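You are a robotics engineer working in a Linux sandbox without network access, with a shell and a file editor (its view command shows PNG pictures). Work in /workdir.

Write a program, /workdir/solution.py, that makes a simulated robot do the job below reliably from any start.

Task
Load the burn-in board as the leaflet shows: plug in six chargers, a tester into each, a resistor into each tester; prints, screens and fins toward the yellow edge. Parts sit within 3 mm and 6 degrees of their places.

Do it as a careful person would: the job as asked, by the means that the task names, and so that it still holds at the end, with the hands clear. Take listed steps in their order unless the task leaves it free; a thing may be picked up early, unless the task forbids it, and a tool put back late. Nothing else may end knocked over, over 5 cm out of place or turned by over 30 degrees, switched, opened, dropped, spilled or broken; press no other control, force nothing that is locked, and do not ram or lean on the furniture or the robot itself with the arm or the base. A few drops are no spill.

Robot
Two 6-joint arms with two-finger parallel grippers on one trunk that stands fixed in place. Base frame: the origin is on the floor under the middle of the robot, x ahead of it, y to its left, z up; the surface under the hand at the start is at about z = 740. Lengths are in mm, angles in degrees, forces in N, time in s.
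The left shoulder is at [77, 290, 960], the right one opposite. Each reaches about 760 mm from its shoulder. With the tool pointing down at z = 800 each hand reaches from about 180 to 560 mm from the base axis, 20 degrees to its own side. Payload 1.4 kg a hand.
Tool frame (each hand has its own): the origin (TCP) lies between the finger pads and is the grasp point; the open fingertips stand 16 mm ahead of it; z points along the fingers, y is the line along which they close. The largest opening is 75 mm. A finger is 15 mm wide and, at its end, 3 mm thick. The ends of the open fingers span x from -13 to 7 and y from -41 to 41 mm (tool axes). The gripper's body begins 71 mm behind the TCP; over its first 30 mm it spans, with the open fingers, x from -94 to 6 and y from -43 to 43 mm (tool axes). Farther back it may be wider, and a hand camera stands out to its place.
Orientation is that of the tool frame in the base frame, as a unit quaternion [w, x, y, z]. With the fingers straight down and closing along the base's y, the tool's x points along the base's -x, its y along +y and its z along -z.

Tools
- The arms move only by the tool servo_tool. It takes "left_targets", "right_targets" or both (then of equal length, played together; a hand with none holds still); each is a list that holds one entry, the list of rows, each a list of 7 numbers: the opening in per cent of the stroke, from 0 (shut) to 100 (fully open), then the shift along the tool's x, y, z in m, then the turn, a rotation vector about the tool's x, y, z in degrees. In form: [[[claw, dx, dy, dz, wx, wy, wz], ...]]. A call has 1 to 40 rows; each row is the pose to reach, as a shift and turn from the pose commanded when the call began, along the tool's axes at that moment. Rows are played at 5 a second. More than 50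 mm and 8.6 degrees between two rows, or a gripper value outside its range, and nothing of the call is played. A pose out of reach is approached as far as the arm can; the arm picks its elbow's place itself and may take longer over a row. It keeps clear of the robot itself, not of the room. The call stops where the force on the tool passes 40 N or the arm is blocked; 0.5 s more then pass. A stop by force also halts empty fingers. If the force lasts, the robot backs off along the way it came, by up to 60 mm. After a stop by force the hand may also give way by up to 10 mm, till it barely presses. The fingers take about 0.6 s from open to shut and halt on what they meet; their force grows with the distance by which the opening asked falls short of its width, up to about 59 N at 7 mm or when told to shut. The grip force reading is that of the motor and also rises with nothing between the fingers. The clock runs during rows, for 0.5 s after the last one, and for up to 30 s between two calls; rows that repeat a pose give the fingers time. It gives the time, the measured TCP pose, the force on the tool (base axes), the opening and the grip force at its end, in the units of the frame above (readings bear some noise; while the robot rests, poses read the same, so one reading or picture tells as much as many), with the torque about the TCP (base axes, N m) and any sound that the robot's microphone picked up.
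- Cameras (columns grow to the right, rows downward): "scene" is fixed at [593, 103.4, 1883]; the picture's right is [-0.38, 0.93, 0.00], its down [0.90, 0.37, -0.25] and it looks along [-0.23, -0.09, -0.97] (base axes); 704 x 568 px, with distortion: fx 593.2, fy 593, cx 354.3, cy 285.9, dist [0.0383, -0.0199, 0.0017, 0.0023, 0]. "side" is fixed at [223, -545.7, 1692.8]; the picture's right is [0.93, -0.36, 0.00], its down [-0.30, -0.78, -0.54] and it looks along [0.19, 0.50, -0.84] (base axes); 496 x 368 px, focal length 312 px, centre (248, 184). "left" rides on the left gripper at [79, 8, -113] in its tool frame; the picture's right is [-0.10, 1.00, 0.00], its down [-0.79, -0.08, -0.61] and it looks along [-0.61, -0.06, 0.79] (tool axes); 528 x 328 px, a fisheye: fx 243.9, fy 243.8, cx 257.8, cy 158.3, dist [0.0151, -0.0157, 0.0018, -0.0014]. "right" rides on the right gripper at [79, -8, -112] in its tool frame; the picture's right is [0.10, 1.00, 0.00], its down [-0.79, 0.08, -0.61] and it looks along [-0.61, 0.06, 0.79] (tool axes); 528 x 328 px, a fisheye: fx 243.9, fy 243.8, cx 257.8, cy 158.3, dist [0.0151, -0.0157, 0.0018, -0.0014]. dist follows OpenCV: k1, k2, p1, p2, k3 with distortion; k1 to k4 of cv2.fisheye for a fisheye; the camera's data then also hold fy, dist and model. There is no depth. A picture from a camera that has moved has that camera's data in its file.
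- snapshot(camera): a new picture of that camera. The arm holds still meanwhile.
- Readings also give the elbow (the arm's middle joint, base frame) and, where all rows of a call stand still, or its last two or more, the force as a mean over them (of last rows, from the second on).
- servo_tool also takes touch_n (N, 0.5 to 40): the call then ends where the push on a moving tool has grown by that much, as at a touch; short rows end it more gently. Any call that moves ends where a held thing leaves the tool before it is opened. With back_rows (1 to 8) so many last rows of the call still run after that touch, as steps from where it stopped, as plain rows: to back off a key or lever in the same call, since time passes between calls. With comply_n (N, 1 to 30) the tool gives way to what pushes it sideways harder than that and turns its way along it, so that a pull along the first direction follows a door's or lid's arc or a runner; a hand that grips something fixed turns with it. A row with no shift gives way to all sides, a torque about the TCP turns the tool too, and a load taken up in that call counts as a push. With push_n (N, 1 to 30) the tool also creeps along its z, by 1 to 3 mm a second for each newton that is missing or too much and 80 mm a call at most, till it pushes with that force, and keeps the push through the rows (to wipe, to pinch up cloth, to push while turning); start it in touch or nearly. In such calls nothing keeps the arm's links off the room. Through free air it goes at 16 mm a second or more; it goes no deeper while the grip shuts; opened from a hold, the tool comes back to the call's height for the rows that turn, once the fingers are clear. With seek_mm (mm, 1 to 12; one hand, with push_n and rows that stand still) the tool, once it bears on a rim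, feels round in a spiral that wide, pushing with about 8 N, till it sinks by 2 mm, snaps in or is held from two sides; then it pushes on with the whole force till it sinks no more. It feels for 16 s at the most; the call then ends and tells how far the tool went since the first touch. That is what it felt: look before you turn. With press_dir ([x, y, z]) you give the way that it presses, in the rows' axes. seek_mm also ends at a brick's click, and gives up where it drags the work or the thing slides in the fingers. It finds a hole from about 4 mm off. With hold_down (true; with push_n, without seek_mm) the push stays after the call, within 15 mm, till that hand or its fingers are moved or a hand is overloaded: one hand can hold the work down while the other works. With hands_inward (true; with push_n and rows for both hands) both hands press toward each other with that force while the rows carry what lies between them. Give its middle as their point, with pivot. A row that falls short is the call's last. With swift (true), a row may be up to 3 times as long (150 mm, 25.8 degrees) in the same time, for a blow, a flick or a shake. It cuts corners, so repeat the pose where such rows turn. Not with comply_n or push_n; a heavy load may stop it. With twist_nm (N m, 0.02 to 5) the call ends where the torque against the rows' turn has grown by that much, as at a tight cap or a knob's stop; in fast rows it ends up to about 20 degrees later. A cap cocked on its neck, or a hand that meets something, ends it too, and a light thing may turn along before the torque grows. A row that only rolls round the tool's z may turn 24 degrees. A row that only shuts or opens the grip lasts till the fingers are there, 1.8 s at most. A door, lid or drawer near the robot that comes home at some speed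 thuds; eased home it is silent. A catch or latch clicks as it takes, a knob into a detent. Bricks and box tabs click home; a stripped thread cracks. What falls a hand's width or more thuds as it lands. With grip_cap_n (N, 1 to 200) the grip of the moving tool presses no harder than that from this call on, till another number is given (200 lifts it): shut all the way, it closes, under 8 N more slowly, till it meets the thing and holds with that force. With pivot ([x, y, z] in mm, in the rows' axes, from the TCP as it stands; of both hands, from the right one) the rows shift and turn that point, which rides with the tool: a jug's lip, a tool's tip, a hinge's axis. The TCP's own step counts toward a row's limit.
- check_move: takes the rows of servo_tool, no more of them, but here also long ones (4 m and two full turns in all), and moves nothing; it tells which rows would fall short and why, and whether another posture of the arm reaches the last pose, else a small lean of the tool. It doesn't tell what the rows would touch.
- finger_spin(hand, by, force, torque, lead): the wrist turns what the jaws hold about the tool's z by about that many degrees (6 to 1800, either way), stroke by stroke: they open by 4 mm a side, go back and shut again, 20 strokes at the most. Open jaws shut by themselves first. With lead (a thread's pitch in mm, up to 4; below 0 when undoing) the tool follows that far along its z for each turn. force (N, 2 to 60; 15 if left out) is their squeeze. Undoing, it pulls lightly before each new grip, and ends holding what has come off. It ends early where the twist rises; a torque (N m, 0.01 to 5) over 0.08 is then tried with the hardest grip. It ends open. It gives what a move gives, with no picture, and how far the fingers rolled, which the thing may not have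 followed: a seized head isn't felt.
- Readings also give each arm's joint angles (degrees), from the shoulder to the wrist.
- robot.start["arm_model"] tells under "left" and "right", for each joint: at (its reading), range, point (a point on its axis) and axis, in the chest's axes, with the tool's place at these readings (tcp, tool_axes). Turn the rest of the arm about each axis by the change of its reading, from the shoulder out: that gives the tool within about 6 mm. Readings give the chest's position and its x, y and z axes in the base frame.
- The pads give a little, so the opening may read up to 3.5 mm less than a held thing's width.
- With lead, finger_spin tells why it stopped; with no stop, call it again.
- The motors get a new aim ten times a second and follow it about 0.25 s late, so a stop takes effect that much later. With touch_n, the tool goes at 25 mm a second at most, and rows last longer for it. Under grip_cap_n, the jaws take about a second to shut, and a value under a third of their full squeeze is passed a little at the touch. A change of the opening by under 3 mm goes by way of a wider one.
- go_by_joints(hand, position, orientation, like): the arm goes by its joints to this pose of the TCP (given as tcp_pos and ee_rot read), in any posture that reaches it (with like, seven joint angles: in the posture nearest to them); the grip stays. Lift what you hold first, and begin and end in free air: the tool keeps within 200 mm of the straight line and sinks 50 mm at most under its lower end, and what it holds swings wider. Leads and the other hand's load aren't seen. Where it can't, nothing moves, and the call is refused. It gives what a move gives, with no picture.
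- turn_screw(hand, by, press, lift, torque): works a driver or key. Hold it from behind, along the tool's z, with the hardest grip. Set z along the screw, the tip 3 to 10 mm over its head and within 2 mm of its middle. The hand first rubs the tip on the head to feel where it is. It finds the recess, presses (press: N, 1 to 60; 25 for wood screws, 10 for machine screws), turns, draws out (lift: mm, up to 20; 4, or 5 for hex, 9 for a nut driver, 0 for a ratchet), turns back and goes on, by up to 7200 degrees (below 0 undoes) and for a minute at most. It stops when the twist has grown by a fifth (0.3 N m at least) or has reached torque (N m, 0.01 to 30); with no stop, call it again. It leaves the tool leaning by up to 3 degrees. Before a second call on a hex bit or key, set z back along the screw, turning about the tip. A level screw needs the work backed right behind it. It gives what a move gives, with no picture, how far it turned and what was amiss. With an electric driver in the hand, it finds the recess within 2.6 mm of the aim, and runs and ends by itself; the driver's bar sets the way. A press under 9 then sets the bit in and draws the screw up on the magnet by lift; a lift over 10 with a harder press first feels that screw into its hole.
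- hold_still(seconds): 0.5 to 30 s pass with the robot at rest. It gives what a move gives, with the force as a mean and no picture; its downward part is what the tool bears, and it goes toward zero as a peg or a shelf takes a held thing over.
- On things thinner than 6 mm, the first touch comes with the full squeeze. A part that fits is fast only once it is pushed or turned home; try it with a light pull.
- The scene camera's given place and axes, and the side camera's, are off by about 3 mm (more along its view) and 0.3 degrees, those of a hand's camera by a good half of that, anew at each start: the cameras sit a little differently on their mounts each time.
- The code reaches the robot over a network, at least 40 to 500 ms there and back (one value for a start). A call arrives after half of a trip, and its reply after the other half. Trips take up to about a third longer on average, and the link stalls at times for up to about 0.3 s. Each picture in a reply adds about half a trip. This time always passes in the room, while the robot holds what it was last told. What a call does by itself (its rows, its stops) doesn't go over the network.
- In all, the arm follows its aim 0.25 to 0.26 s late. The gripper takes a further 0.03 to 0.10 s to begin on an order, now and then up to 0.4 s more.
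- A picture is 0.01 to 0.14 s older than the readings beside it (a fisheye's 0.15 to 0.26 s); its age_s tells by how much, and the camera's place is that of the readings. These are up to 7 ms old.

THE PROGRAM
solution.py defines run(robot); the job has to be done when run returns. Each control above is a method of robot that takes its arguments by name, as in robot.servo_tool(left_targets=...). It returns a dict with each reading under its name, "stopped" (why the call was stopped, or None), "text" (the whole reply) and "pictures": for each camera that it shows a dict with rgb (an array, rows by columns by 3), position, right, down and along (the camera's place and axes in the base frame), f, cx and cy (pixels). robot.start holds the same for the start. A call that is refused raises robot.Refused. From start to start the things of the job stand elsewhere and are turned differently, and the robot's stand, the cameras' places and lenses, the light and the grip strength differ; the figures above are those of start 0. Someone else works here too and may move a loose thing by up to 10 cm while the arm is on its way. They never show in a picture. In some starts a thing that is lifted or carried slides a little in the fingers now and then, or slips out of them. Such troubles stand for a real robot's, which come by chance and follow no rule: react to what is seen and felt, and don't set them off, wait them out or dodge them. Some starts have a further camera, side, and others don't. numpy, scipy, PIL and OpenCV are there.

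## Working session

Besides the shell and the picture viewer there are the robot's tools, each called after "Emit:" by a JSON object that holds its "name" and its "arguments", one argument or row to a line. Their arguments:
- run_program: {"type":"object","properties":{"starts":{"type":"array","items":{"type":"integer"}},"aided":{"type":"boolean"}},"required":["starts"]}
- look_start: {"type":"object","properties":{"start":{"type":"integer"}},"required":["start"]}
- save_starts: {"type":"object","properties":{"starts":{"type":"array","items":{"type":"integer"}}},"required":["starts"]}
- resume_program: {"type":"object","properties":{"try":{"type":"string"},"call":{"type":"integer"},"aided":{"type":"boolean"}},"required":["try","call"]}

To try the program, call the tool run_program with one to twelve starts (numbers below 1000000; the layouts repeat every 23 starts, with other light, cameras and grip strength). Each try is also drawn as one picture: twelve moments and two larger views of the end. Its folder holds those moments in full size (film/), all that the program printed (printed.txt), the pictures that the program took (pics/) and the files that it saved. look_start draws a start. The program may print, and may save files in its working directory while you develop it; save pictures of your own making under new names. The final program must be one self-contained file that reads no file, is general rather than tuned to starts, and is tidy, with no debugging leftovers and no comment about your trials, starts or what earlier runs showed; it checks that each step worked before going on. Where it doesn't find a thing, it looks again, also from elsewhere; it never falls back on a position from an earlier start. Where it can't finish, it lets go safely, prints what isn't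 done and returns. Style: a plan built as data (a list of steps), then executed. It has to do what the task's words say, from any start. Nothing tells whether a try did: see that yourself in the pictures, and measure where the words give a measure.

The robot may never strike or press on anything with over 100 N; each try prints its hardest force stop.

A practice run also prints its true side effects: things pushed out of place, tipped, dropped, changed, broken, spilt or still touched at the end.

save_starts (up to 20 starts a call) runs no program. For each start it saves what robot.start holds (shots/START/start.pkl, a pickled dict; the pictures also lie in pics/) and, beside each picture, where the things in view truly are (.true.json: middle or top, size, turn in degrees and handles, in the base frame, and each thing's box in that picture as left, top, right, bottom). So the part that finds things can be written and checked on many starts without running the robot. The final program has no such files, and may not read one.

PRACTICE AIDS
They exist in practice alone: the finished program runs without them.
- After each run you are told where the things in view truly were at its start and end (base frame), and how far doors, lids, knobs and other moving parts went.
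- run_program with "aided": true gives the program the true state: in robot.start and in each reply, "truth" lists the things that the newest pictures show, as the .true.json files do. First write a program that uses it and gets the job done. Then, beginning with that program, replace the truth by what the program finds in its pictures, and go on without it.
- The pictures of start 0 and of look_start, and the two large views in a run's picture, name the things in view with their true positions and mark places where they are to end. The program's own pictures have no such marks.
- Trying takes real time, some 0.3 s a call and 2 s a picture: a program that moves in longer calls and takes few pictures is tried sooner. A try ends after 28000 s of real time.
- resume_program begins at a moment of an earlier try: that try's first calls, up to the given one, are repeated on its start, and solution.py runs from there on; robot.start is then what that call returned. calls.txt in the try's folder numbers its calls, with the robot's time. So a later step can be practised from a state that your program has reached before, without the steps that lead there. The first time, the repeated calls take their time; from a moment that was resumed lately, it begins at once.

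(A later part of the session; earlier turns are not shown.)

```bash
cd /workdir && cat dev/job.py
```

```text
# ---------------------------------------------------------------- choosing grasps and ways

PITCHES = np.arange(18, 64, 3)


@dataclass
class Carry:
    """One arm takes a part, with the tool at a pose in the part's frame, and brings it to a place."""

    cost: float
    arm: Hand
    part: Part
    grasp: np.ndarray
    place: Place


def easiest(carries):
    return min(carries, key=lambda carry: carry.cost)


def pitched(pitch, turn=0):
    """The tool's orientation: pointing down, then pitched forward, then turned about the vertical."""
    return rot(turn * Z) @ rot(-pitch * Y) @ DOWN


def opening_for(part, grasp):
    return abs(grasp[:3, 1]).round() @ part.spec.size + part.spec.room


def awkwardness(arm, tools, openings, obstacles):
    """How awkward poses of the tool are, for the arm's joints or for want of room: 0 is easy, over 1 is too much."""
    points = np.array([apply(tool, outline(opening)) for tool, opening in zip(tools, openings)])
    room, tips = gaps(points, obstacles), outline(0)[:, 2] >= -30
    body = np.minimum(room, points[..., 2] - TABLE_Z)[:, ~tips].min(1)
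    return np.max([arm.strain(tools), arm.strain(up(40) @ tools), 1.1 - body / 15, (2 - room[:, tips].min(1)) / 3], 0)


def grasp_costs(arm, part, place, grasps):
    """How awkward it is to handle a part at a place with each of these grasps; a loose part may cover the place."""
    T, costs = arm.where(place), np.full(len(grasps), np.inf)
    covered = clearance(apply(T, part.shape.edges['point']), moved(arm.frame(MAT), arm.world.items(MAT, part))) < 3
    tools = T @ grasps
    fair = (tools[:, 2, 2] < -0.4) & (abs(tools[:, 2, 1]) < 0.65)
    if fair.any() and (place is part.place or not covered):
        openings = [opening_for(part, grasp) for grasp in grasps[fair]]
        costs[fair] = awkwardness(arm, tools[fair], openings, arm.things(but=part))
    return costs + 2 * tools[:, 2, 1] ** 2 + covered


def route(arms, parts, goal):
    """The easiest carry of a seated part toward a socket: straight there, or to a seat where the other arm takes over."""
    grasps, carries = np.array([pose(parts[0].spec.hold, pitched(pitch)) for pitch in PITCHES]), []
    shelves = [place for place in arms[0].world.free_seats(parts[0]) if place.station == parts[0].spec.shelf]

    def leg(arm, part, source, place):
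        costs = np.maximum(*[grasp_costs(arm, part, end, grasps) for end in (source, place)]) + ((PITCHES - 30) / 40) ** 2
        return Carry(costs.min(), arm, part, grasps[costs.argmin()], place)

    for part, arm in product(parts, arms):
        carries.append(leg(arm, part, part.place, goal))
        for shelf in shelves if carries[-1].cost > 0.6 else ():
            carry = leg(arm, part, part.place, shelf)
            cost = max(carry.cost, leg(arm.other, part, shelf, goal).cost)
            carries.append(replace(carry, cost=max(cost + 0.1, 0.6 + 0.1 * cost)))
    return easiest(carries)


def clear_spot(obstacles, liked):
    spots = np.array([*liked, TABLE_Z]) + list(product(range(-60, 41, 20), range(-150, 151, 30), [0]))
    return max(spots, key=lambda spot: min(clearance(spot[None], obstacles), 100) - 0.3 * norm(spot[:2] - liked))


def places_on_mat(arm, part):
    """A part on each of its faces and turned every way, at a clear spot before each arm and one between them."""
    spots = [clear_spot(arm.things(but=part), liked) for liked in ([370, -270], [320, 0], [370, 270])]
    return [Place(MAT, inv(arm.frame(MAT)) @ pose(spot, rot(turn * Z)) @ stance)
            for spot, stance, turn in product(spots, part.stances, range(0, 360, 30))]


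def resting_place(arm, part, T):
    """The place of a part that is seen at about this pose: a seat, or flat on the mat, unless it leans on something."""
    for place in [part.last_place] * part.last_place.home + arm.world.free_seats(part):
        if (abs(untwist(inv(arm.where(place)) @ T)) < np.repeat([4, 8], 3)).all():
            return place
    if clearance(apply(T, part.shape.edges['point']), arm.things()) > 5:
        stance = max(part.stances, key=lambda stance: stance[2, :3] @ T[2, :3])
        turn = T[:3, :3] @ stance[:3, :3].T
        yaw = np.degrees(np.arctan2(turn[1, 0] - turn[0, 1], turn[0, 0] + turn[1, 1]))
        T = pose([*apply(T, part.middle)[:2], TABLE_Z], rot(yaw * Z)) @ stance
    return Place(MAT, inv(arm.frame(MAT)) @ T)


def regrasp(arms, part):
    """The first of the easiest carries that bring a loose part into a seat, if need be by way of its other faces."""
    grasps = np.array([pose(part.middle, pitched(pitch, turn)) @ up(part.spec.size[0] / 2 - 18.5)
                       for turn in range(0, 360, 90) for pitch in range(-180, 180, 5)])
    places = [part.place] + arms[0].world.free_seats(part) + places_on_mat(arms[0], part)
    costs = np.array([np.concatenate([grasp_costs(arm, part, place, grasps) for arm in arms]) for place in places])
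    first, others = np.split(costs + 3 * costs ** 4, [1])
    to_go = np.array([np.inf if place.station == MAT else 0 for place in places[1:]])
    for _ in range(5):
        onward = (others + to_go[:, None]).min(0) + 1.5
        to_go = np.minimum(to_go, (others + onward).min(1))
    hold = (first + onward).argmin()
    place = 1 + (others[:, hold] + to_go).argmin()
    TRACE('regrasp', (first + onward).min().round(2), costs[[0, place], hold])
    return Carry(costs[[0, place], hold].max(), arms[hold // len(grasps)], part, grasps[hold % len(grasps)], places[place])


def gate(arm, T, margin=30):
    """The easiest pose at travelling height from which the hand points at what lies under a working pose."""
    points, obstacles, gates = outline(round(arm.width)), arm.things(), []
    tallest = max(apply(where, shape.corners)[:, 2].max() for shape, where in obstacles)
    rise = tallest + margin + (arm.held.spec.hold[2] + arm.held.spec.plug if arm.held else 25) - T[2, 3]
    if rise < 10:
        return up(max(rise, 0)) @ T
    across = unit(np.cross(Z, T[:3, 3] - shoulder(arm.hand)))
    axis = T[:3, 1] if T[:3, 1] @ across > 0.55 else across
    for lean, swing in product(range(-56, 41, 8), (0, -20, 20)):
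        R = rot(swing * Z) @ rot(lean * axis) @ T[:3, :3]
        if R[2, 2] < -0.45:
            G = pose(T[:3, 3] - 30 * Z + R[:, 2] * (rise + 30) / R[2, 2], R)
            room = clearance(np.vstack([apply(way, points) for way in between(T, G, 25, 90)]), obstacles)
            steep = np.cross(axis, R[:, 2])[2] > -0.1
            cost = arm.strain(G) + max(1 - room / 15, 0) + max(3.4 - G[0, 3] / 100, 0) + 0.7 * steep
            gates.append((cost + (lean / 70) ** 2 + (swing / 40) ** 2, G))
    return min(gates, key=lambda found: found[0])[1]


def vantage(arm, spot, turn):
    """An easy pose from which the camera sees a spot from near by, and from one side."""
    out = spot - shoulder(arm.hand)
    turn += np.degrees(np.arctan2(out[1], out[0]))
    heights, pitches = np.array(list(product(range(45, 170, 20), range(0, 61, 10)))).T
    tools = np.array([pose(spot + height * Z, pitched(pitch, turn)) @ up(-30) for height, pitch in zip(heights, pitches)])
    costs = awkwardness(arm, up(-15) @ tools, [75] * len(tools), arm.things())
    return tools[np.argmin(costs ** 2 + heights / 200 + (pitches / 60) ** 2)]


# ---------------------------------------------------------------- handling

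def fly(arm, goal):
    if not any(arm.move(*arm.crossing(gate(arm, arm.tool), goal)) for _ in range(2)):
        raise Trouble(f'the {arm.hand} arm is held up on its way')


def park(arm, aside=450):
    rest = pose([310, aside * SIDE[arm.hand], 980], pitched(15))
    if norm((arm.tool - rest)[:3, 3]) > 70:
        if arm.world.stations.keys() == SLOTS.keys():
            fly(arm, rest)
        else:
            arm.jump(inverse(arm.hand, rest))


def travel(arm, goal):
    park(arm.other)
    fly(arm, goal)


def back_off(arm):
    if not arm.held and not arm.opening:
        arm.fingers(arm.width + 14)
    if arm.tool[2, 3] < TABLE_Z + 200:
        arm.reach(up(45) @ arm.tool, step=12)


def approach(arm, station, goal, opening=0, part=None, limit=np.inf):
    """Come down to a pose over a station, looking on the way that all is where it should be."""
    travel(arm, gate(arm, goal()))
    arm.opening = opening
    for legs in range(len(between(arm.tool, goal(), 130, 90)), -1, -1):
        missing = arm.look(station, part)
        if missing:
            raise Lost(station, *missing)
        if arm.strain(goal()) > limit:
            raise Trouble(f'the {arm.held.kind} has slid too far in the fingers')
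        if legs:
            arm.move(arm.tool @ twist(untwist(inv(arm.tool) @ goal()) / legs))


def way_out(arm, part, tool):
    """The shift, up along the fingers' faces, that takes the tool's fingertips clear of a part between them."""
    rise = apply(arm.where(part), part.shape.corners)[:, 2].max() + 25 - tool[2, 3]
    way = Z - tool[2, 1] * tool[:3, 1]
    return way * max(rise, 42) / way[2]


def pick(arm, part, grasp):
    station, opening, tcp = part.station, opening_for(part, grasp), np.zeros(3)

    def goal():
        return arm.where(part) @ grasp

    def above():
        return pose(way_out(arm, part, goal())) @ goal()

    approach(arm, station, above, opening, part)
    TRACE('at', arm, 'above', above)
    if norm((arm.tool - above())[:2, 3]) > 7 or abs(untwist(arm.tool @ inv(above()))[3:]).max() > 3:
        arm.move(above())
        arm.look(station, part)
    arm.nudge(tcp, goal()[:3, 3], way_out(arm, part, goal()), 3.5)
    arm.reach(goal(), step=12)
    if part in arm.look(station, part) or norm((arm.tool - goal())[:3, 3]) > 9:
        TRACE('at', arm, 'down', goal)
        raise Lost(station, part)
    TRACE('at', arm, 'down', goal)
    arm.nudge(tcp, goal()[:3, 3], Z, 1.2)
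    arm.fingers(0)
    if not 0.62 < arm.width / (opening - part.spec.room) < 1.12:
        TRACE('width', arm.width)
        raise Lost(station, part)
    arm.look(station, part)
    TRACE('at', arm, 'shut', goal)
    arm.take_up(part)
    TRACE('picked', arm)
    arm.reach(up(part.spec.plug + 25) @ arm.tool)


def release(arm, place):
    part, arm.held = arm.held, None
    part.put(place)
    arm.fingers(arm.held_width + part.spec.room - 1.5)
    arm.reach(pose(way_out(arm, part, arm.tool)) @ arm.tool, step=12)


def confirm(arm, part):
    if part in arm.look(part.station, part):
        part.put(None, arm.where(part)[:3, 3])
        raise Trouble(f'the {part.kind} has not stayed where it was put')


def lay(arm, place, limit):
    """Set the held part down on the mat."""
    part = arm.held

    def goal():
        return arm.where(place) @ inv(arm.load)

    def miss():
        return apply(inv(arm.frame(MAT)) @ arm.tool @ arm.load, part.middle) - apply(place.pose, part.middle)

    approach(arm, MAT, lambda: up(35) @ goal(), limit=limit)
    arm.reach(up(2) @ goal())
    TRACE('at', arm, 'over', goal)
    arm.land(apply(arm.load, part.middle), miss()[2] + 5)
    TRACE('at', arm, 'laid', goal)
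    release(arm, Place(MAT, pose(miss() * [1, 1, 0]) @ place.pose))
    confirm(arm, part)


def set_aside(arm):
    """Lower the held part to a clear spot of the mat, as it hangs, and let go."""
    tool = pose(clear_spot(arm.things(), [370, 270 * SIDE[arm.hand]]), pitched(10))
    tool = up(TABLE_Z + 1 - apply(tool @ arm.load, arm.held.shape.corners)[:, 2].min()) @ tool
    travel(arm, gate(arm, tool))
    arm.move(up(40) @ tool)
    arm.reach(tool, step=5)
    arm.fingers(arm.width + arm.lose_load().spec.room)
    arm.reach(up(60) @ arm.tool)


class Plugging:
    """Brings the held part's plug into a seat: lightly, or pressed home."""

    OFFSETS = (0, 0, 0.8, -0.8, 0, 1.5, -1.5, 2.3, -2.3, 0)

    def __init__(self, arm, place):
        self.arm, self.part, self.place = arm, arm.held, place

    def mouth(self):
        below = sorted(self.arm.world.on(self.place.station, self.place.slot), key=lambda part: part.pose[2, 3])
        return self.arm.where(below[-1]) @ up(below[-1].spec.size[2]) if below else self.arm.where(self.place)

    def tip(self):
        return apply(self.arm.load, self.part.tip)

    def way(self):
        """The way that the plug goes when the shoulder alone lifts it by a mm."""
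        way = self.arm.levers(self.tip())[:, 1]
        return way / way[2]

    def hover(self):
        return pose(4 * self.way()) @ self.mouth() @ pose(-self.part.tip) @ inv(self.arm.load)

    def miss(self):
        return untwist(inv(self.mouth()) @ self.arm.tool @ self.arm.load @ pose(self.part.tip))

    def aim(self, offset):
        """Hold the plug just over the mouth, offset in the direction that the camera judges least well."""
        arm = self.arm
        for _ in range(5):
            miss = self.miss()
            if not 1.2 < miss[2] < 8.5 or norm(miss[:2]) > 8 or abs(miss[3:]).max() > 2.5:
                if miss[2] < 14:
                    arm.reach(up(18 - miss[2]) @ arm.tool)
                    arm.move(up(16) @ self.hover())
                arm.reach(self.hover(), step=5)
            aside = offset * np.cross(arm.tool[:3, 1], Z)
            arm.nudge(self.tip(), self.mouth()[:3, 3] + aside, self.way(), 0.45)
            arm.look(self.place.station)
            gap = apply(arm.tool, self.tip()) - self.mouth()[:3, 3] - aside
            TRACE('at', arm, 'hover', np.r_[(gap - self.way() * gap[2])[:2], self.miss()[2:]])
            if norm(gap - self.way() * gap[2]) < 0.7 and abs(self.miss()[3:]).max() < 3:
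                break

    def enter(self):
        """Lower the plug, press it if it has found the mouth, and tell whether it is in."""
        arm, spec = self.arm, self.part.spec
        arm.land(arm.load[:3, 3], max(self.miss()[2], 0) + 2)
        arm.look(self.place.station)
        miss = self.miss()
        TRACE('at', arm, 'landed', miss)
        if norm(miss[:2]) > 6 or miss[2] > (-1.5 if norm(miss[:2]) < 2 else -4.5):
            return False
        for force in spec.forces if self.place.home else (8,):
            if arm.snapped or force > 21 and not -spec.plug - 6 < self.miss()[2] < -3:
                break
            arm.press(arm.load[:3, 3], force)
            TRACE('at', arm, f'press {force}', self.miss())
        arm.relax()
        arm.look(self.place.station)
        TRACE('at', arm, 'seated', self.miss() - np.r_[self.part.tip, 0, 0, 0])
        miss = self.miss()
        return arm.snapped or norm(miss[:2]) < 6 and miss[2] < (0.8 - spec.plug if self.place.home else -3.5)

    def let_go(self):
        """Set the part straight and release it; one that has not snapped in may stand proud of its seat."""
        arm, part, place = self.arm, self.part, self.place
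        if self.place.home:
            arm.nudge(apply(arm.load, 17 * Z), apply(arm.where(place), 17 * Z), Z, 1.8, pulses=2)
        proud = (inv(arm.where(place)) @ arm.tool @ arm.load)[2, 3]
        release(arm, place)
        if not arm.snapped:
            part.play[2], part.spread = proud, PLAY + [0, 0, 10, 0, 0, 0]
        confirm(arm, part)
        if not arm.snapped:
            if part.play[2] > 1.5:
                part.place = replace(place, pose=place.pose @ up(part.play[2]))
            part.play[2], part.spread = 0, PLAY
        TRACE('play', part.play, part.place.pose[2, 3].round(1), 'snapped' if arm.snapped else 'NO SNAP' * self.place.home)

    def run(self, limit):
        approach(self.arm, self.place.station, lambda: up(20) @ self.hover(), limit=limit)
        self.arm.snapped = False
        for offset in self.OFFSETS:
            self.aim(offset)
            if self.enter():
                return self.let_go()
            TRACE('AGAIN')
            self.arm.reach(up(18 - self.miss()[2]) @ self.arm.tool)
        raise Trouble(f'the {self.part.kind} does not enter')


def put(arm, place, limit=np.inf):
    """Bring the held part to a place, unless that strains the arm beyond the limit."""
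    if place.station == MAT:
        lay(arm, place, limit)
    else:
        Plugging(arm, place).run(limit)


def inspect(arm, part, spot, first):
    """Look at a spot from two sides, and tell whether the part is there."""
    arm.opening, views = 75, []
    travel(arm, gate(arm, vantage(arm, spot, -25)))
    for turn in (-25, 25):
        arm.move(vantage(arm, spot, turn))
        views.append(arm.view())
    T = PoseSearch(views, first, part.shape, part.middle, spot).run()
    TRACE('searched', arm, part, spot, views, T)
    if T is not None:
        part.put(resting_place(arm, part, T))
    return bool(part.place)


# ---------------------------------------------------------------- the job

class Job:
    def __init__(self, robot):
        self.robot, self.world = robot, World()
        self.cameras = [camera for camera in ('scene', 'side') if camera in robot.start['pictures']]
        self.first = {}    # each camera's overview before anything is touched
        self.arms = left, right = [Hand(robot, hand, self.world) for hand in SIDE]
        left.other, right.other = right, left

    def picture(self, camera):
        return Picture(self.robot.snapshot(camera=camera)['pictures'][camera])

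    def pictures(self):
        """The whole table from each fixed camera: with the arms out of the way, then with them elsewhere."""
        for aside, camera in product((450, 170), self.cameras):
            for arm in self.arms:
                park(arm, aside)
            yield camera, self.picture(camera)

    def survey(self, *stations):
        """Find where stations stand."""
        wanted = list(stations)
        for _, pic in self.pictures():
            for station in list(wanted):
                T, cost = find_on_table(pic, self.world.items(station))
                TRACE('found', station, untwist(T)[[0, 1, 5]], cost)
                if cost < 0.52:
                    wanted.remove(station)
                    self.world.stations[station] = T
                    for arm in self.arms:
                        arm.calibration.forget(station)
            if not wanted:
                return
        raise Trouble(f'no camera finds the {wanted[0]}')

    def search(self, part):
        """Find a part that has gone astray: at what is odd on the table, or where it was last."""
        tried, part.searches = [], part.searches + 1
        for camera, pic in self.pictures():
            spots = Overview(pic, self.world.everything()).new_spots(self.first[camera], part.lost_at)
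            for spot in [*spots[:2], np.append(part.lost_at[:2], TABLE_Z + 20), *spots[2:]]:
                arm = min(self.arms, key=lambda arm: norm(spot - shoulder(arm.hand)))
                if 240 < spot[0] < 700 and all(norm(spot - other) > 15 for other in tried):
                    tried.append(spot)
                    with self.coping(arm):
                        if inspect(arm, part, spot, self.first['scene']):
                            return
        print(f'a {part.kind} is not found')

    def look_again(self, lost, arm):
        """Find a station anew. A loose part that is missed has gone astray, and so has a seated one the second time."""
        for part in lost.parts:
            if part.missed or part.station == MAT:
                part.put(None, arm.where(part)[:3, 3])
            part.missed = True
        if lost.station != MAT:
            self.survey(lost.station)

    @contextmanager
    def coping(self, arm):
        """Where something goes wrong, say so, back off and look again."""
        try:
            yield
        except Trouble as trouble:
            print(trouble)
            TRACE('trouble', self, arm, trouble)
            with suppress(Trouble):
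                back_off(arm)
                if isinstance(trouble, Lost):
                    self.look_again(trouble, arm)

    def prepare(self):
        for arm in self.arms:
            park(arm)
            arm.find_fingers()
        self.survey(*SLOTS)
        self.first = {camera: Overview(self.picture(camera), self.world.everything()) for camera in self.cameras}

    def calibrate(self, hand, kind, sockets):
        """Look at the nearest tray and along the board, so that the arm's errors are known before it touches anything."""
        arm, spec = self.arms[list(SIDE).index(hand)], KINDS[kind]
        part, grasps = self.world.on(spec.tray)[1], np.array([pose(spec.hold + 35 * Z, pitched(p)) for p in PITCHES])
        for place, liked in zip([part.place] * 2 + [seat('charger', 'board', k) for k in sockets], (20, 42, 28, 44)):
            for pitch in (liked, 35, 50):
                with self.coping(arm):
                    costs = grasp_costs(arm, part, place, grasps) + ((PITCHES - pitch) / 40) ** 2
                    travel(arm, gate(arm, arm.where(place) @ grasps[costs.argmin()], 45))
                    arm.look(place.station)
                    break
            else:
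                raise Trouble(f'the {hand} arm does not find its bearings')

    def next_carry(self, kind, socket):
        """Loose parts are cleared first, if they are easy to take; of seated ones, those that are in front."""
        loose = [regrasp(self.arms, part) for part in self.world.on(MAT)]
        if loose and easiest(loose).cost < 1:
            return easiest(loose)
        carries = [carry for carry in loose if carry.part.kind == kind]
        waiting = self.world.waiting(kind)
        if waiting:
            waiting = [part for part in waiting if part.station != part.spec.tray] or waiting
            front = min(part.place.pose[0, 3] for part in waiting)
            waiting = [part for part in waiting if part.place.pose[0, 3] == front]
            waiting = [part for part in waiting if kind == 'tester' and part.place.slot == socket and not loose] or waiting
            carries.append(route(self.arms, waiting, seat(kind, 'board', socket, home=True)))
        if not carries or easiest(carries).cost > 2.5:
            raise Trouble(f'no {kind} can be brought to socket {socket + 1}')
        return easiest(carries)

    def carry_out(self, carry):
        """If the part can't be brought to its place, it goes to a free seat, or else onto the mat."""
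        arm, part = carry.arm, carry.part
        TRACE('route', carry)
        with self.coping(arm):
            pick(arm, part, carry.grasp)
            put(arm, carry.place, max(1, carry.cost + 0.3))
        if arm.held:
            seats = {place: grasp_costs(arm, part, place, inv(arm.load)[None])[0] for place in self.world.free_seats(part)}
            for place in sorted(seats, key=seats.get)[:2]:
                if arm.held and seats[place] < 1.3:
                    with self.coping(arm):
                        put(arm, place)
        if arm.held:
            with self.coping(arm):
                set_aside(arm)

    def load(self, kind, socket):
        """Fill a socket up to a part of this kind."""
        for _ in range(12):
            for part in self.world.parts:
                if part.lost_at is not None and part.searches < (1 if self.world.waiting(part.kind) else 2):
                    self.search(part)
            lacking = self.world.lacking(socket)
            if kind not in lacking:
                return
            self.carry_out(self.next_carry(lacking[0], socket))
        raise Trouble(f'socket {socket + 1} does not take a {kind}')

    def finish(self):
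        for arm in self.arms:
            with self.coping(arm):
                if arm.held:
                    set_aside(arm)
                park(arm)
        for socket in range(6):
            for kind in self.world.lacking(socket):
                print(f'not done: the {kind} of socket {socket + 1}')


PLAN = [(Job.prepare,),
        (Job.calibrate, 'right', 'resistor', (5, 3)),
        (Job.calibrate, 'left', 'charger', (0, 2)),
        *[(Job.load, 'charger', socket) for socket in reversed(range(6))],
        *[(Job.load, 'tester', socket) for socket in range(6)],
        *[(Job.load, 'resistor', socket) for socket in range(6)] * 2]    # the second round makes up for what is left


def run(robot):
    job = Job(robot)
    for step, *arguments in PLAN:
        TRACE('step', job, step, arguments)
        try:
            step(job, *arguments)
        except Trouble as trouble:
            print(trouble)
            if step is not Job.load or any(arm.held for arm in job.arms):
                break
    job.finish()
```

```bash
cd /workdir && cat dev/geo.py; cat dev/exp.py; cat dev/d3.py dev/full.py dev/chk.py
```

```text
# ---------------------------------------------------------------- the things

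MAT = 'mat'
SLOTS = {'board': [(0, 175 - 70 * k) for k in range(6)],
         'chargers': [(x, y) for x in (-31, 31) for y in (68, 0, -68)],
         'testers': [(0, 125 - 50 * k) for k in range(6)],
         'resistors': [(x, y) for x in (-29, 29) for y in (55, 0, -55)]}
PINS, METAL = (-9.5, 9.5), dict(weight=0.7, lit=(130, 130, 127))
SHAPES = {
    'board': Shape(
        prism(0, 0, 0, 37.1, 75.4, 429.5, (44, 51, 58), step=8, weight=0.7),
        prism(-37.75, 0, -0.1, 10, 0.1, 429.5, (100, 85, 14), step=6),                                  # yellow edge
        *[prism(x, y, 37.1, 37.15, 55.9, 55.9, (150, 153, 147), r=3, step=4) for x, y in SLOTS['board']],
        *[prism(x, y + pin, 37.1, 37.2, 6.2, 6.2, (25, 25, 25), r=3.09) for x, y in SLOTS['board'] for pin in PINS]),
    'chargers': Shape(
        prism(0, 0, 0, 24.3, 103.2, 195.8, (32, 54, 84), step=4),
        *[prism(x, y, 24.3, 24.35, 6.3, 25.8, (12, 24, 40)) for x, y in SLOTS['chargers']]),
    'testers': Shape(
        prism(0, 0, 0, 13.7, 39.8, 295.9, (135, 136, 118), step=4),
        *[prism(x, y, 13.7, 13.75, 5.9, 13.6, (52, 52, 42), step=1.5) for x, y in SLOTS['testers']]),
    'resistors': Shape(
        prism(0, 0, 0, 14.7, 94.9, 155.7, (36, 37, 38), step=4)),
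    'charger': Shape(
        prism(0, 0, 0, 51.4, 26.1, 45.9, (170, 175, 176), r=4.7),
        prism(-13.1, 0, 37.7, 45.8, 0.1, 36, (125, 160, 50), step=1.5),                                 # print
        prism(0, 0, 51.4, 51.45, 5.1, 12.6, (60, 60, 60)),                                              # port
        *[prism(0, pin, -18.5, 0, 3.8, 3.8, (45, 50, 50), r=1.89, **METAL) for pin in PINS]),
    'tester': Shape(
        prism(0, 0, 0, 44.1, 12.8, 23.2, (36, 39, 42)),
        prism(-6.45, 0, 4.8, 32.7, 0.1, 18, (50, 100, 140), step=1.5, channels=(-5, 0, 1)),             # screen
        prism(-6.5, 0, 6.4, 31, 0.1, 15.2, (125, 165, 185), step=1.5, channels=(1, 0, -0.15)),
        prism(0, 0, 44.1, 44.15, 8.1, 15.1, (110, 115, 115), step=1.5),                                 # port
        prism(0, 0, 44.1, 44.2, 4.1, 12.2, (8, 8, 8), step=1.5),
        prism(0, 0, -8.1, 0, 4.5, 12.1, (85, 105, 90), **METAL)),                                       # plug
    'resistor': Shape(
        prism(-2.1, 0, 7.6, 41.4, 11.6, 21.4, (95, 80, 24), step=1.5, lit=(120, 95, 28)),               # fins
        prism(4.3, 0, 6.1, 43.7, 1.6, 29.9, (10, 34, 18), step=1.5, lit=(30, 80, 45)),                  # circuit board
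        prism(0, 0, 0, 7.6, 10.8, 17.8, (18, 19, 20), step=1.5, lit=(34, 35, 37)),
        prism(0, 0, -9, 0, 4.5, 12.1, (85, 105, 90), **METAL)),                                         # plug
}


@dataclass
class Kind:
    tray: str         # the station in which it comes
    shelf: str        # the station in which one hand leaves it for the other
    levels: dict      # the height of its seat over the table in each station
    size: tuple       # of its body
    plug: float       # the length of its plug
    hold: tuple       # where it is grasped
    room: float       # how much wider the fingers open for it
    forces: tuple     # with which it is pressed, one after the other, till it snaps in


KINDS = {
    'charger': Kind('chargers', 'board', {'board': 37.4, 'chargers': 24.9},
                    (26.1, 46, 51.4), 19.5, (-3, 0, 37), 13, (16, 25, 28, 31, 33)),
    'tester': Kind('testers', 'testers', {'board': 89.0, 'testers': 13.7},
                   (12.8, 23, 44.1), 9.5, (-3, 0, 27), 18, (14, 21, 25, 28)),
    'resistor': Kind('resistors', 'testers', {'board': 134.1, 'testers': 14.2, 'resistors': 14.9},
                     (13.3, 30, 43.7), 9.5, (1.5, 0, 27), 16, (14, 21, 25, 28)),
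}


def gripper(width):
    """The fingers and the rail that they ride on, in the tool's frame."""
    grey = (42, 43, 43)
    tip = [(4, 0, 17), (-4, 0, 16.3), (-8.6, 0, 11), (-24.5, 0, -11), (8, 0, -11), (6, 2.7, 15), (6, 8.2, -11)]
    root = [(-24.5, 0, -11), (8, 0, -11), (6, 8.2, -11), (6, 29, -58), (-62, 0, -68), (12, 0, -68), (-62, 20, -68)]
    solids = [Solid(list(product((-60, 10), (-45, 45), (-60, -90))), grey)]
    for side, (corners, lines) in product((-1, 1), [(tip, [(1, 0), (2, 3), (5, 6)]), (root, [])]):
        c = (np.array(corners, float) + width / 2 * Y) * [1, side, 1]
        edges = [edge(c[a] + t * (c[b] - c[a]), c[b] - c[a], X, X)
                 for a, b in lines for t in np.linspace(0.1, 0.9, int(norm(c[b] - c[a]) / 1.5))]
        solids.append(Solid(c, grey, edges))
    return Shape(*solids)


@cache
def outline(opening):
    """Points on the fingers, the gripper's body and the camera, in the tool's frame."""
    w = opening / 2
    lines = [((2, w + 3, 15), (6, w + 8, -11)), ((6, w + 8, -11), (8, w + 29, -58)), ((2, w, 15), (-62, w, -68)),
             ((8, w + 29, -58), (-60, w + 22, -68)), ((8, w + 29, -68), (10, 0, -68)),
             ((8, 45, -70), (8, 45, -100)), ((-94, 45, -71), (8, 45, -71)), ((-94, 45, -71), (-94, 0, -71)),
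             ((8, 0, -125), (90, 0, -125)), ((89, 20, -105), (89, 0, -105)), ((89, 20, -105), (105, 20, -126))]
    points = np.vstack([np.linspace(a, b, 8) for a, b in lines])
    return np.vstack([points, points * [1, -1, 1]])

import copy, time, pickle, os
np.set_printoptions(suppress=True,linewidth=220,precision=2)
class Stream:
    def __init__(s,name): s.name=name
    def append(s,x):
        with open(s.name,'ab') as f: pickle.dump(x,f)
def stream(run,name):
    out=[]
    with open(f'/workdir/runs/{run}/{name}.pkl','rb') as f:
        try:
            while 1: out.append(pickle.load(f))
        except EOFError: return out
LOG=Stream('log.pkl'); LOOKS=Stream('looks.pkl'); VIEWS=Stream('views.pkl'); DEV=dict(on=False,edges=None,drop=None,rows=None)
class Spy:
    def __init__(s, robot): s.r=robot; s.start=robot.start; s.Refused=robot.Refused; s.n=0; s.truth=None
    def __getattr__(s, name):
        def f(**kw):
            slip=False
            if name=='servo_tool' and DEV['rows'] is not None:
                (key,(rows,)),=kw.items(); k=DEV['rows']; DEV['rows']-=len(rows)
                if DEV['rows']<0:
                    DEV['rows']=None; slip=True; rows=(rows+rows[-1:]*4)[:k+3]
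                    kw={key:[[r if i<k else [DEV['open']]+r[1:] for i,r in enumerate(rows)]]}
            r=getattr(s.r,name)(**kw); s.n+=1; s.truth=r.get('truth',s.truth)
            if slip:
                r=s.r.servo_tool(**{key:[[[DEV['open']]+[0]*6]*2]}); s.n+=1
                r=dict(r,stopped='the held thing left the tool (test)'); r[key.replace('targets','grip_width')]=0
            LOG.append((s.n,name,kw,{k:v for k,v in r.items() if k!='pictures'})); return r
        return f
def freeze(a):
    d={k:v for k,v in a.__dict__.items() if k not in('robot','world','calibration','held','other','last_picture','skin')}
    if a.held and getattr(a,'skin',None):
        lo=np.maximum(a.skin.uv.min(0,initial=999)-14,0); hi=a.skin.uv.max(0,initial=0)+14; d['skin']=dict(points=a.skin.points,uv=a.skin.uv-lo,hues=a.skin.hues[lo[1]:hi[1],lo[0]:hi[0]].astype(np.float16))
    return copy.deepcopy(dict(d=d,cal=a.calibration.__dict__,held=a.world.parts.index(a.held) if a.held else None,stations=a.world.stations,
        parts=[{k:(v.__dict__ if k.endswith('place') and v else v) for k,v in p.__dict__.items() if k not in('spec','shape')} for p in a.world.parts]))
def thaw(s,robot=None,world=None):
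    a=Hand.__new__(Hand); s=copy.deepcopy(s); a.__dict__.update(s['d']); a.robot=robot
    a.calibration=Calibration(a.hand); a.calibration.__dict__.update(s['cal'])
    a.world=world or World(); a.world.stations=s['stations']
    for p,d in zip(a.world.parts,s['parts']):
        p.__dict__.update(d)
        if 'seat' in d: p.place=p.station and Place(p.station,p.__dict__.pop('seat'),p.slot)
        elif p.place: p.place=Place(**p.place)
        if isinstance(p.last_place,dict): p.last_place=Place(**p.last_place)
    if 'skin' in s['d']: a.skin=Skin.__new__(Skin); a.skin.__dict__.update(s['d']['skin'])
    if 'width' not in s['d']: a.width=a.held_width=a.reply[a.hand+'_grip_width']
    a.held=None if s['held'] is None else a.world.parts[s['held']]
    return a
def packed(pic): return dict(pic.data,rgb=cv2.imencode('.png',np.asarray(pic.data['rgb'],np.uint8))[1])
def picture(l):
    d=l['pic']; return Picture(d if np.ndim(d['rgb'])==3 else dict(d,rgb=cv2.imdecode(d['rgb'],1)))
def stance(T):
    k=abs(T[2,:3]).argmax(); name=[['F','B'],['S','S'],['H','U']][k][int(T[2,k]>0)]; v=-T[:3,2] if k<2 else -T[:3,0]
    return f'{name} tilt {np.degrees(np.arccos(min(abs(T[2,k]),1))):.0f} yaw {np.degrees(np.arctan2(v[1],v[0])):.0f} at {apply(T,[0,0,17]).round(1)}'
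def TRACE(what,*a):
    if what=='picture': a[0].data=a[1]; return
    if what in('edges','odd'): DEV[what]=a; return
    if what=='around': DEV.setdefault(what,[]).append(a); return
    if what=='heard': a[0].reply={k:v for k,v in a[1].items() if k not in('pictures','truth')}
    if not DEV['on']: return
    if what=='look':
        arm,pic,station,tool,fit,widen=a
        LOOKS.append(dict(n=arm.robot.n,state=freeze(arm),pic=packed(pic),station=station,tool=tool,x=fit.x,share=fit.share))
        print(f'  #{arm.robot.n} look',arm.hand[0],station,'w',widen,'share %.2f/%d'%(fit.share,fit.count.sum()),untwist(inv(inv(arm.frame(station))@arm.tool)@tool@twist(fit.x[:6])).round(1),(fit.good/np.maximum(fit.count,1)).round(1))
    elif what=='loose':
        arm,pic,part,fit,T=a
        LOOKS.append(dict(n=arm.robot.n,state=freeze(arm),pic=packed(pic),station=MAT,part=arm.world.parts.index(part),T=T,share=fit.share))
        print(f'  #{arm.robot.n} loose %.2f/%d'%(fit.share,fit.count.sum()),stance(T),truth(arm,part,T))
    elif what=='load': print('    load %.2f'%a[0].share,a[0].x.round(1))
    elif what=='at':
        arm,name,v=a
        if callable(v): v=np.r_[(arm.tool-v())[:3,3],untwist(arm.tool@inv(v()))[3:]]
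        print(f'#{arm.robot.n}',name,np.round(v,1),'F',np.array(arm.reply[arm.hand+'_ft_force']),'w',arm.width,arm.reply.get('heard',''))
    elif what=='route':
        c=a[0]; print('route %.2f'%c.cost,c.arm.hand,'z',c.grasp[:3,2],'y',c.grasp[:3,1].round(),c.part.station,c.part.place and c.part.place.slot,'->',c.place.station,c.place.slot,stance(c.arm.where(c.place)) if c.place.station==MAT else '')
    elif what=='step': 
        if a[1] is Job.load and a[2][0] in a[0].world.lacking(a[2][1]): checkpoint('s%d'%a[0].robot.n,a[0]); print('STEP',*a[2])
    elif what=='searched':
        arm,part,spot,views,T=a; print(f'#{arm.robot.n} SEARCHED',part.kind,spot[:2].round(),' '.join('%.0f/%.2f'%x[1:] for x in DEV.pop('around')),*([] if T is None else [stance(T),truth(arm,part,T)]))
        VIEWS.append(dict(part=arm.world.parts.index(part),spot=spot,state=freeze(arm),views=[dict(pic=packed(p),pose=p.pose,items=[([k for k in SHAPES if SHAPES[k] is s],T) for s,T in items]) for p,items in views],truth=arm.robot.truth,T=T,n=arm.robot.n))
    elif what=='heard':
        if a[1].get('heard') and 'snap' not in str(a[1]['heard']): print(f'#{a[0].robot.n} HEARD',a[1]['heard'])
    elif what=='picked':
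        rows=DEV['drop'] and DEV['drop'](a[0])
        if rows: DEV.update(rows=rows,open=(a[0].width+7)/.75)
    elif what=='trouble':
        job,arm,t=a; print(f'#{arm.robot.n} TROUBLE',t,arm.hand,arm.tool[:3,3].round()); checkpoint('d%d'%arm.robot.n,job)
    else: print(what,*a)
def checkpoint(name,job):
    extra={k:v for k,v in job.__dict__.items() if k not in('robot','arms','world','first')}
    if not os.path.exists('first.pkl'): pickle.dump({k:v.__dict__ for k,v in job.first.items()},open('first.pkl','wb'))
    pickle.dump(dict(arms=[freeze(a) for a in job.arms],extra=dict(job=extra)),open(name+'.ck','wb')); print('CHECKPOINT',name)
def restore(path,robot):
    d=pickle.load(open('/workdir/runs/'+path+'.ck','rb')); w=World(); arms=[thaw(s,robot,w) for s in d['arms']]
    job=Job.__new__(Job); job.robot,job.world,job.arms=robot,w,arms; arms[0].other,arms[1].other=arms[::-1]
    job.__dict__.update(d['extra'].get('job',{})); job.first={}; f='/workdir/runs/'+path.split('/')[0]+'/first.pkl'
    for k,v in pickle.load(open(f,'rb')).items() if os.path.exists(f) else ():
        job.first[k]=Overview.__new__(Overview); job.first[k].__dict__.update(v)
    return job
def truth(arm,part,T):
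    t=arm.robot.truth
    if not t: return ''
    t=t['things'] if isinstance(t,dict) else t; c=apply(T,[0,0,16.3 if part.kind=='charger' else 17.5])
    n=min([x for x in t if part.kind in x['name']] or t,key=lambda x:norm(c-x['centre']))
    return 'TRUE off %s tilt %s/%.0f'%((c-n['centre']).round(),n.get('tilt'),np.degrees(np.arccos(T[2,2])))
def carry_on(job,plan):
    global Job
    real=Job
    class Again(real):
        def __new__(c,robot): return job
    PLAN[:]=plan; Job=Again; real_run(job.robot)
real_run=run
def run(robot):
    DEV['on']=True
    try: main(Spy(robot)); print('ALL DONE')
    finally: print(' '*2500)
def main(robot):
    rng=np.random.default_rng(int(abs(robot.start['left_tcp_pos'][0])*10)); seen={}; when={k:rng.choice(6,n,replace=False) for k,n in zip(KINDS,(2,1,1))}
    def drop(arm):
        p=arm.held
        if p.last_place.station!=p.spec.tray: return
        seen[p.kind]=seen.get(p.kind,-1)+1
        if seen[p.kind] in when[p.kind]: return int(rng.integers(6,24))
    DEV['drop']=drop
    real_run(robot)
def main(robot):
    real_run(robot)
import dis,builtins,runpy,types,sys,re
f=sys.argv[1]; g=runpy.run_path(f); src=open(f).read(); attrs=set(); stored=set()
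def walk(c):
    for i in dis.get_instructions(c):
        if i.opname=='LOAD_GLOBAL' and i.argval not in g and not hasattr(builtins,i.argval): print('UNDEFINED',i.argval,c.co_name,i.positions.lineno)
        if i.opname in('STORE_ATTR','STORE_NAME'): stored.add(i.argval)
    for k in c.co_consts:
        if isinstance(k,types.CodeType): walk(k)
walk(compile(src,f,'exec'))
for o,a in set(re.findall(r'\b(self|arm|other|part|job|world|calibration|spec|step|pic)\.(\w+)',src)):
    if a not in stored and not re.search(r'\b'+a+r'(=|: )',src) and not a.startswith('_'): print('ATTR?',o,a)
```

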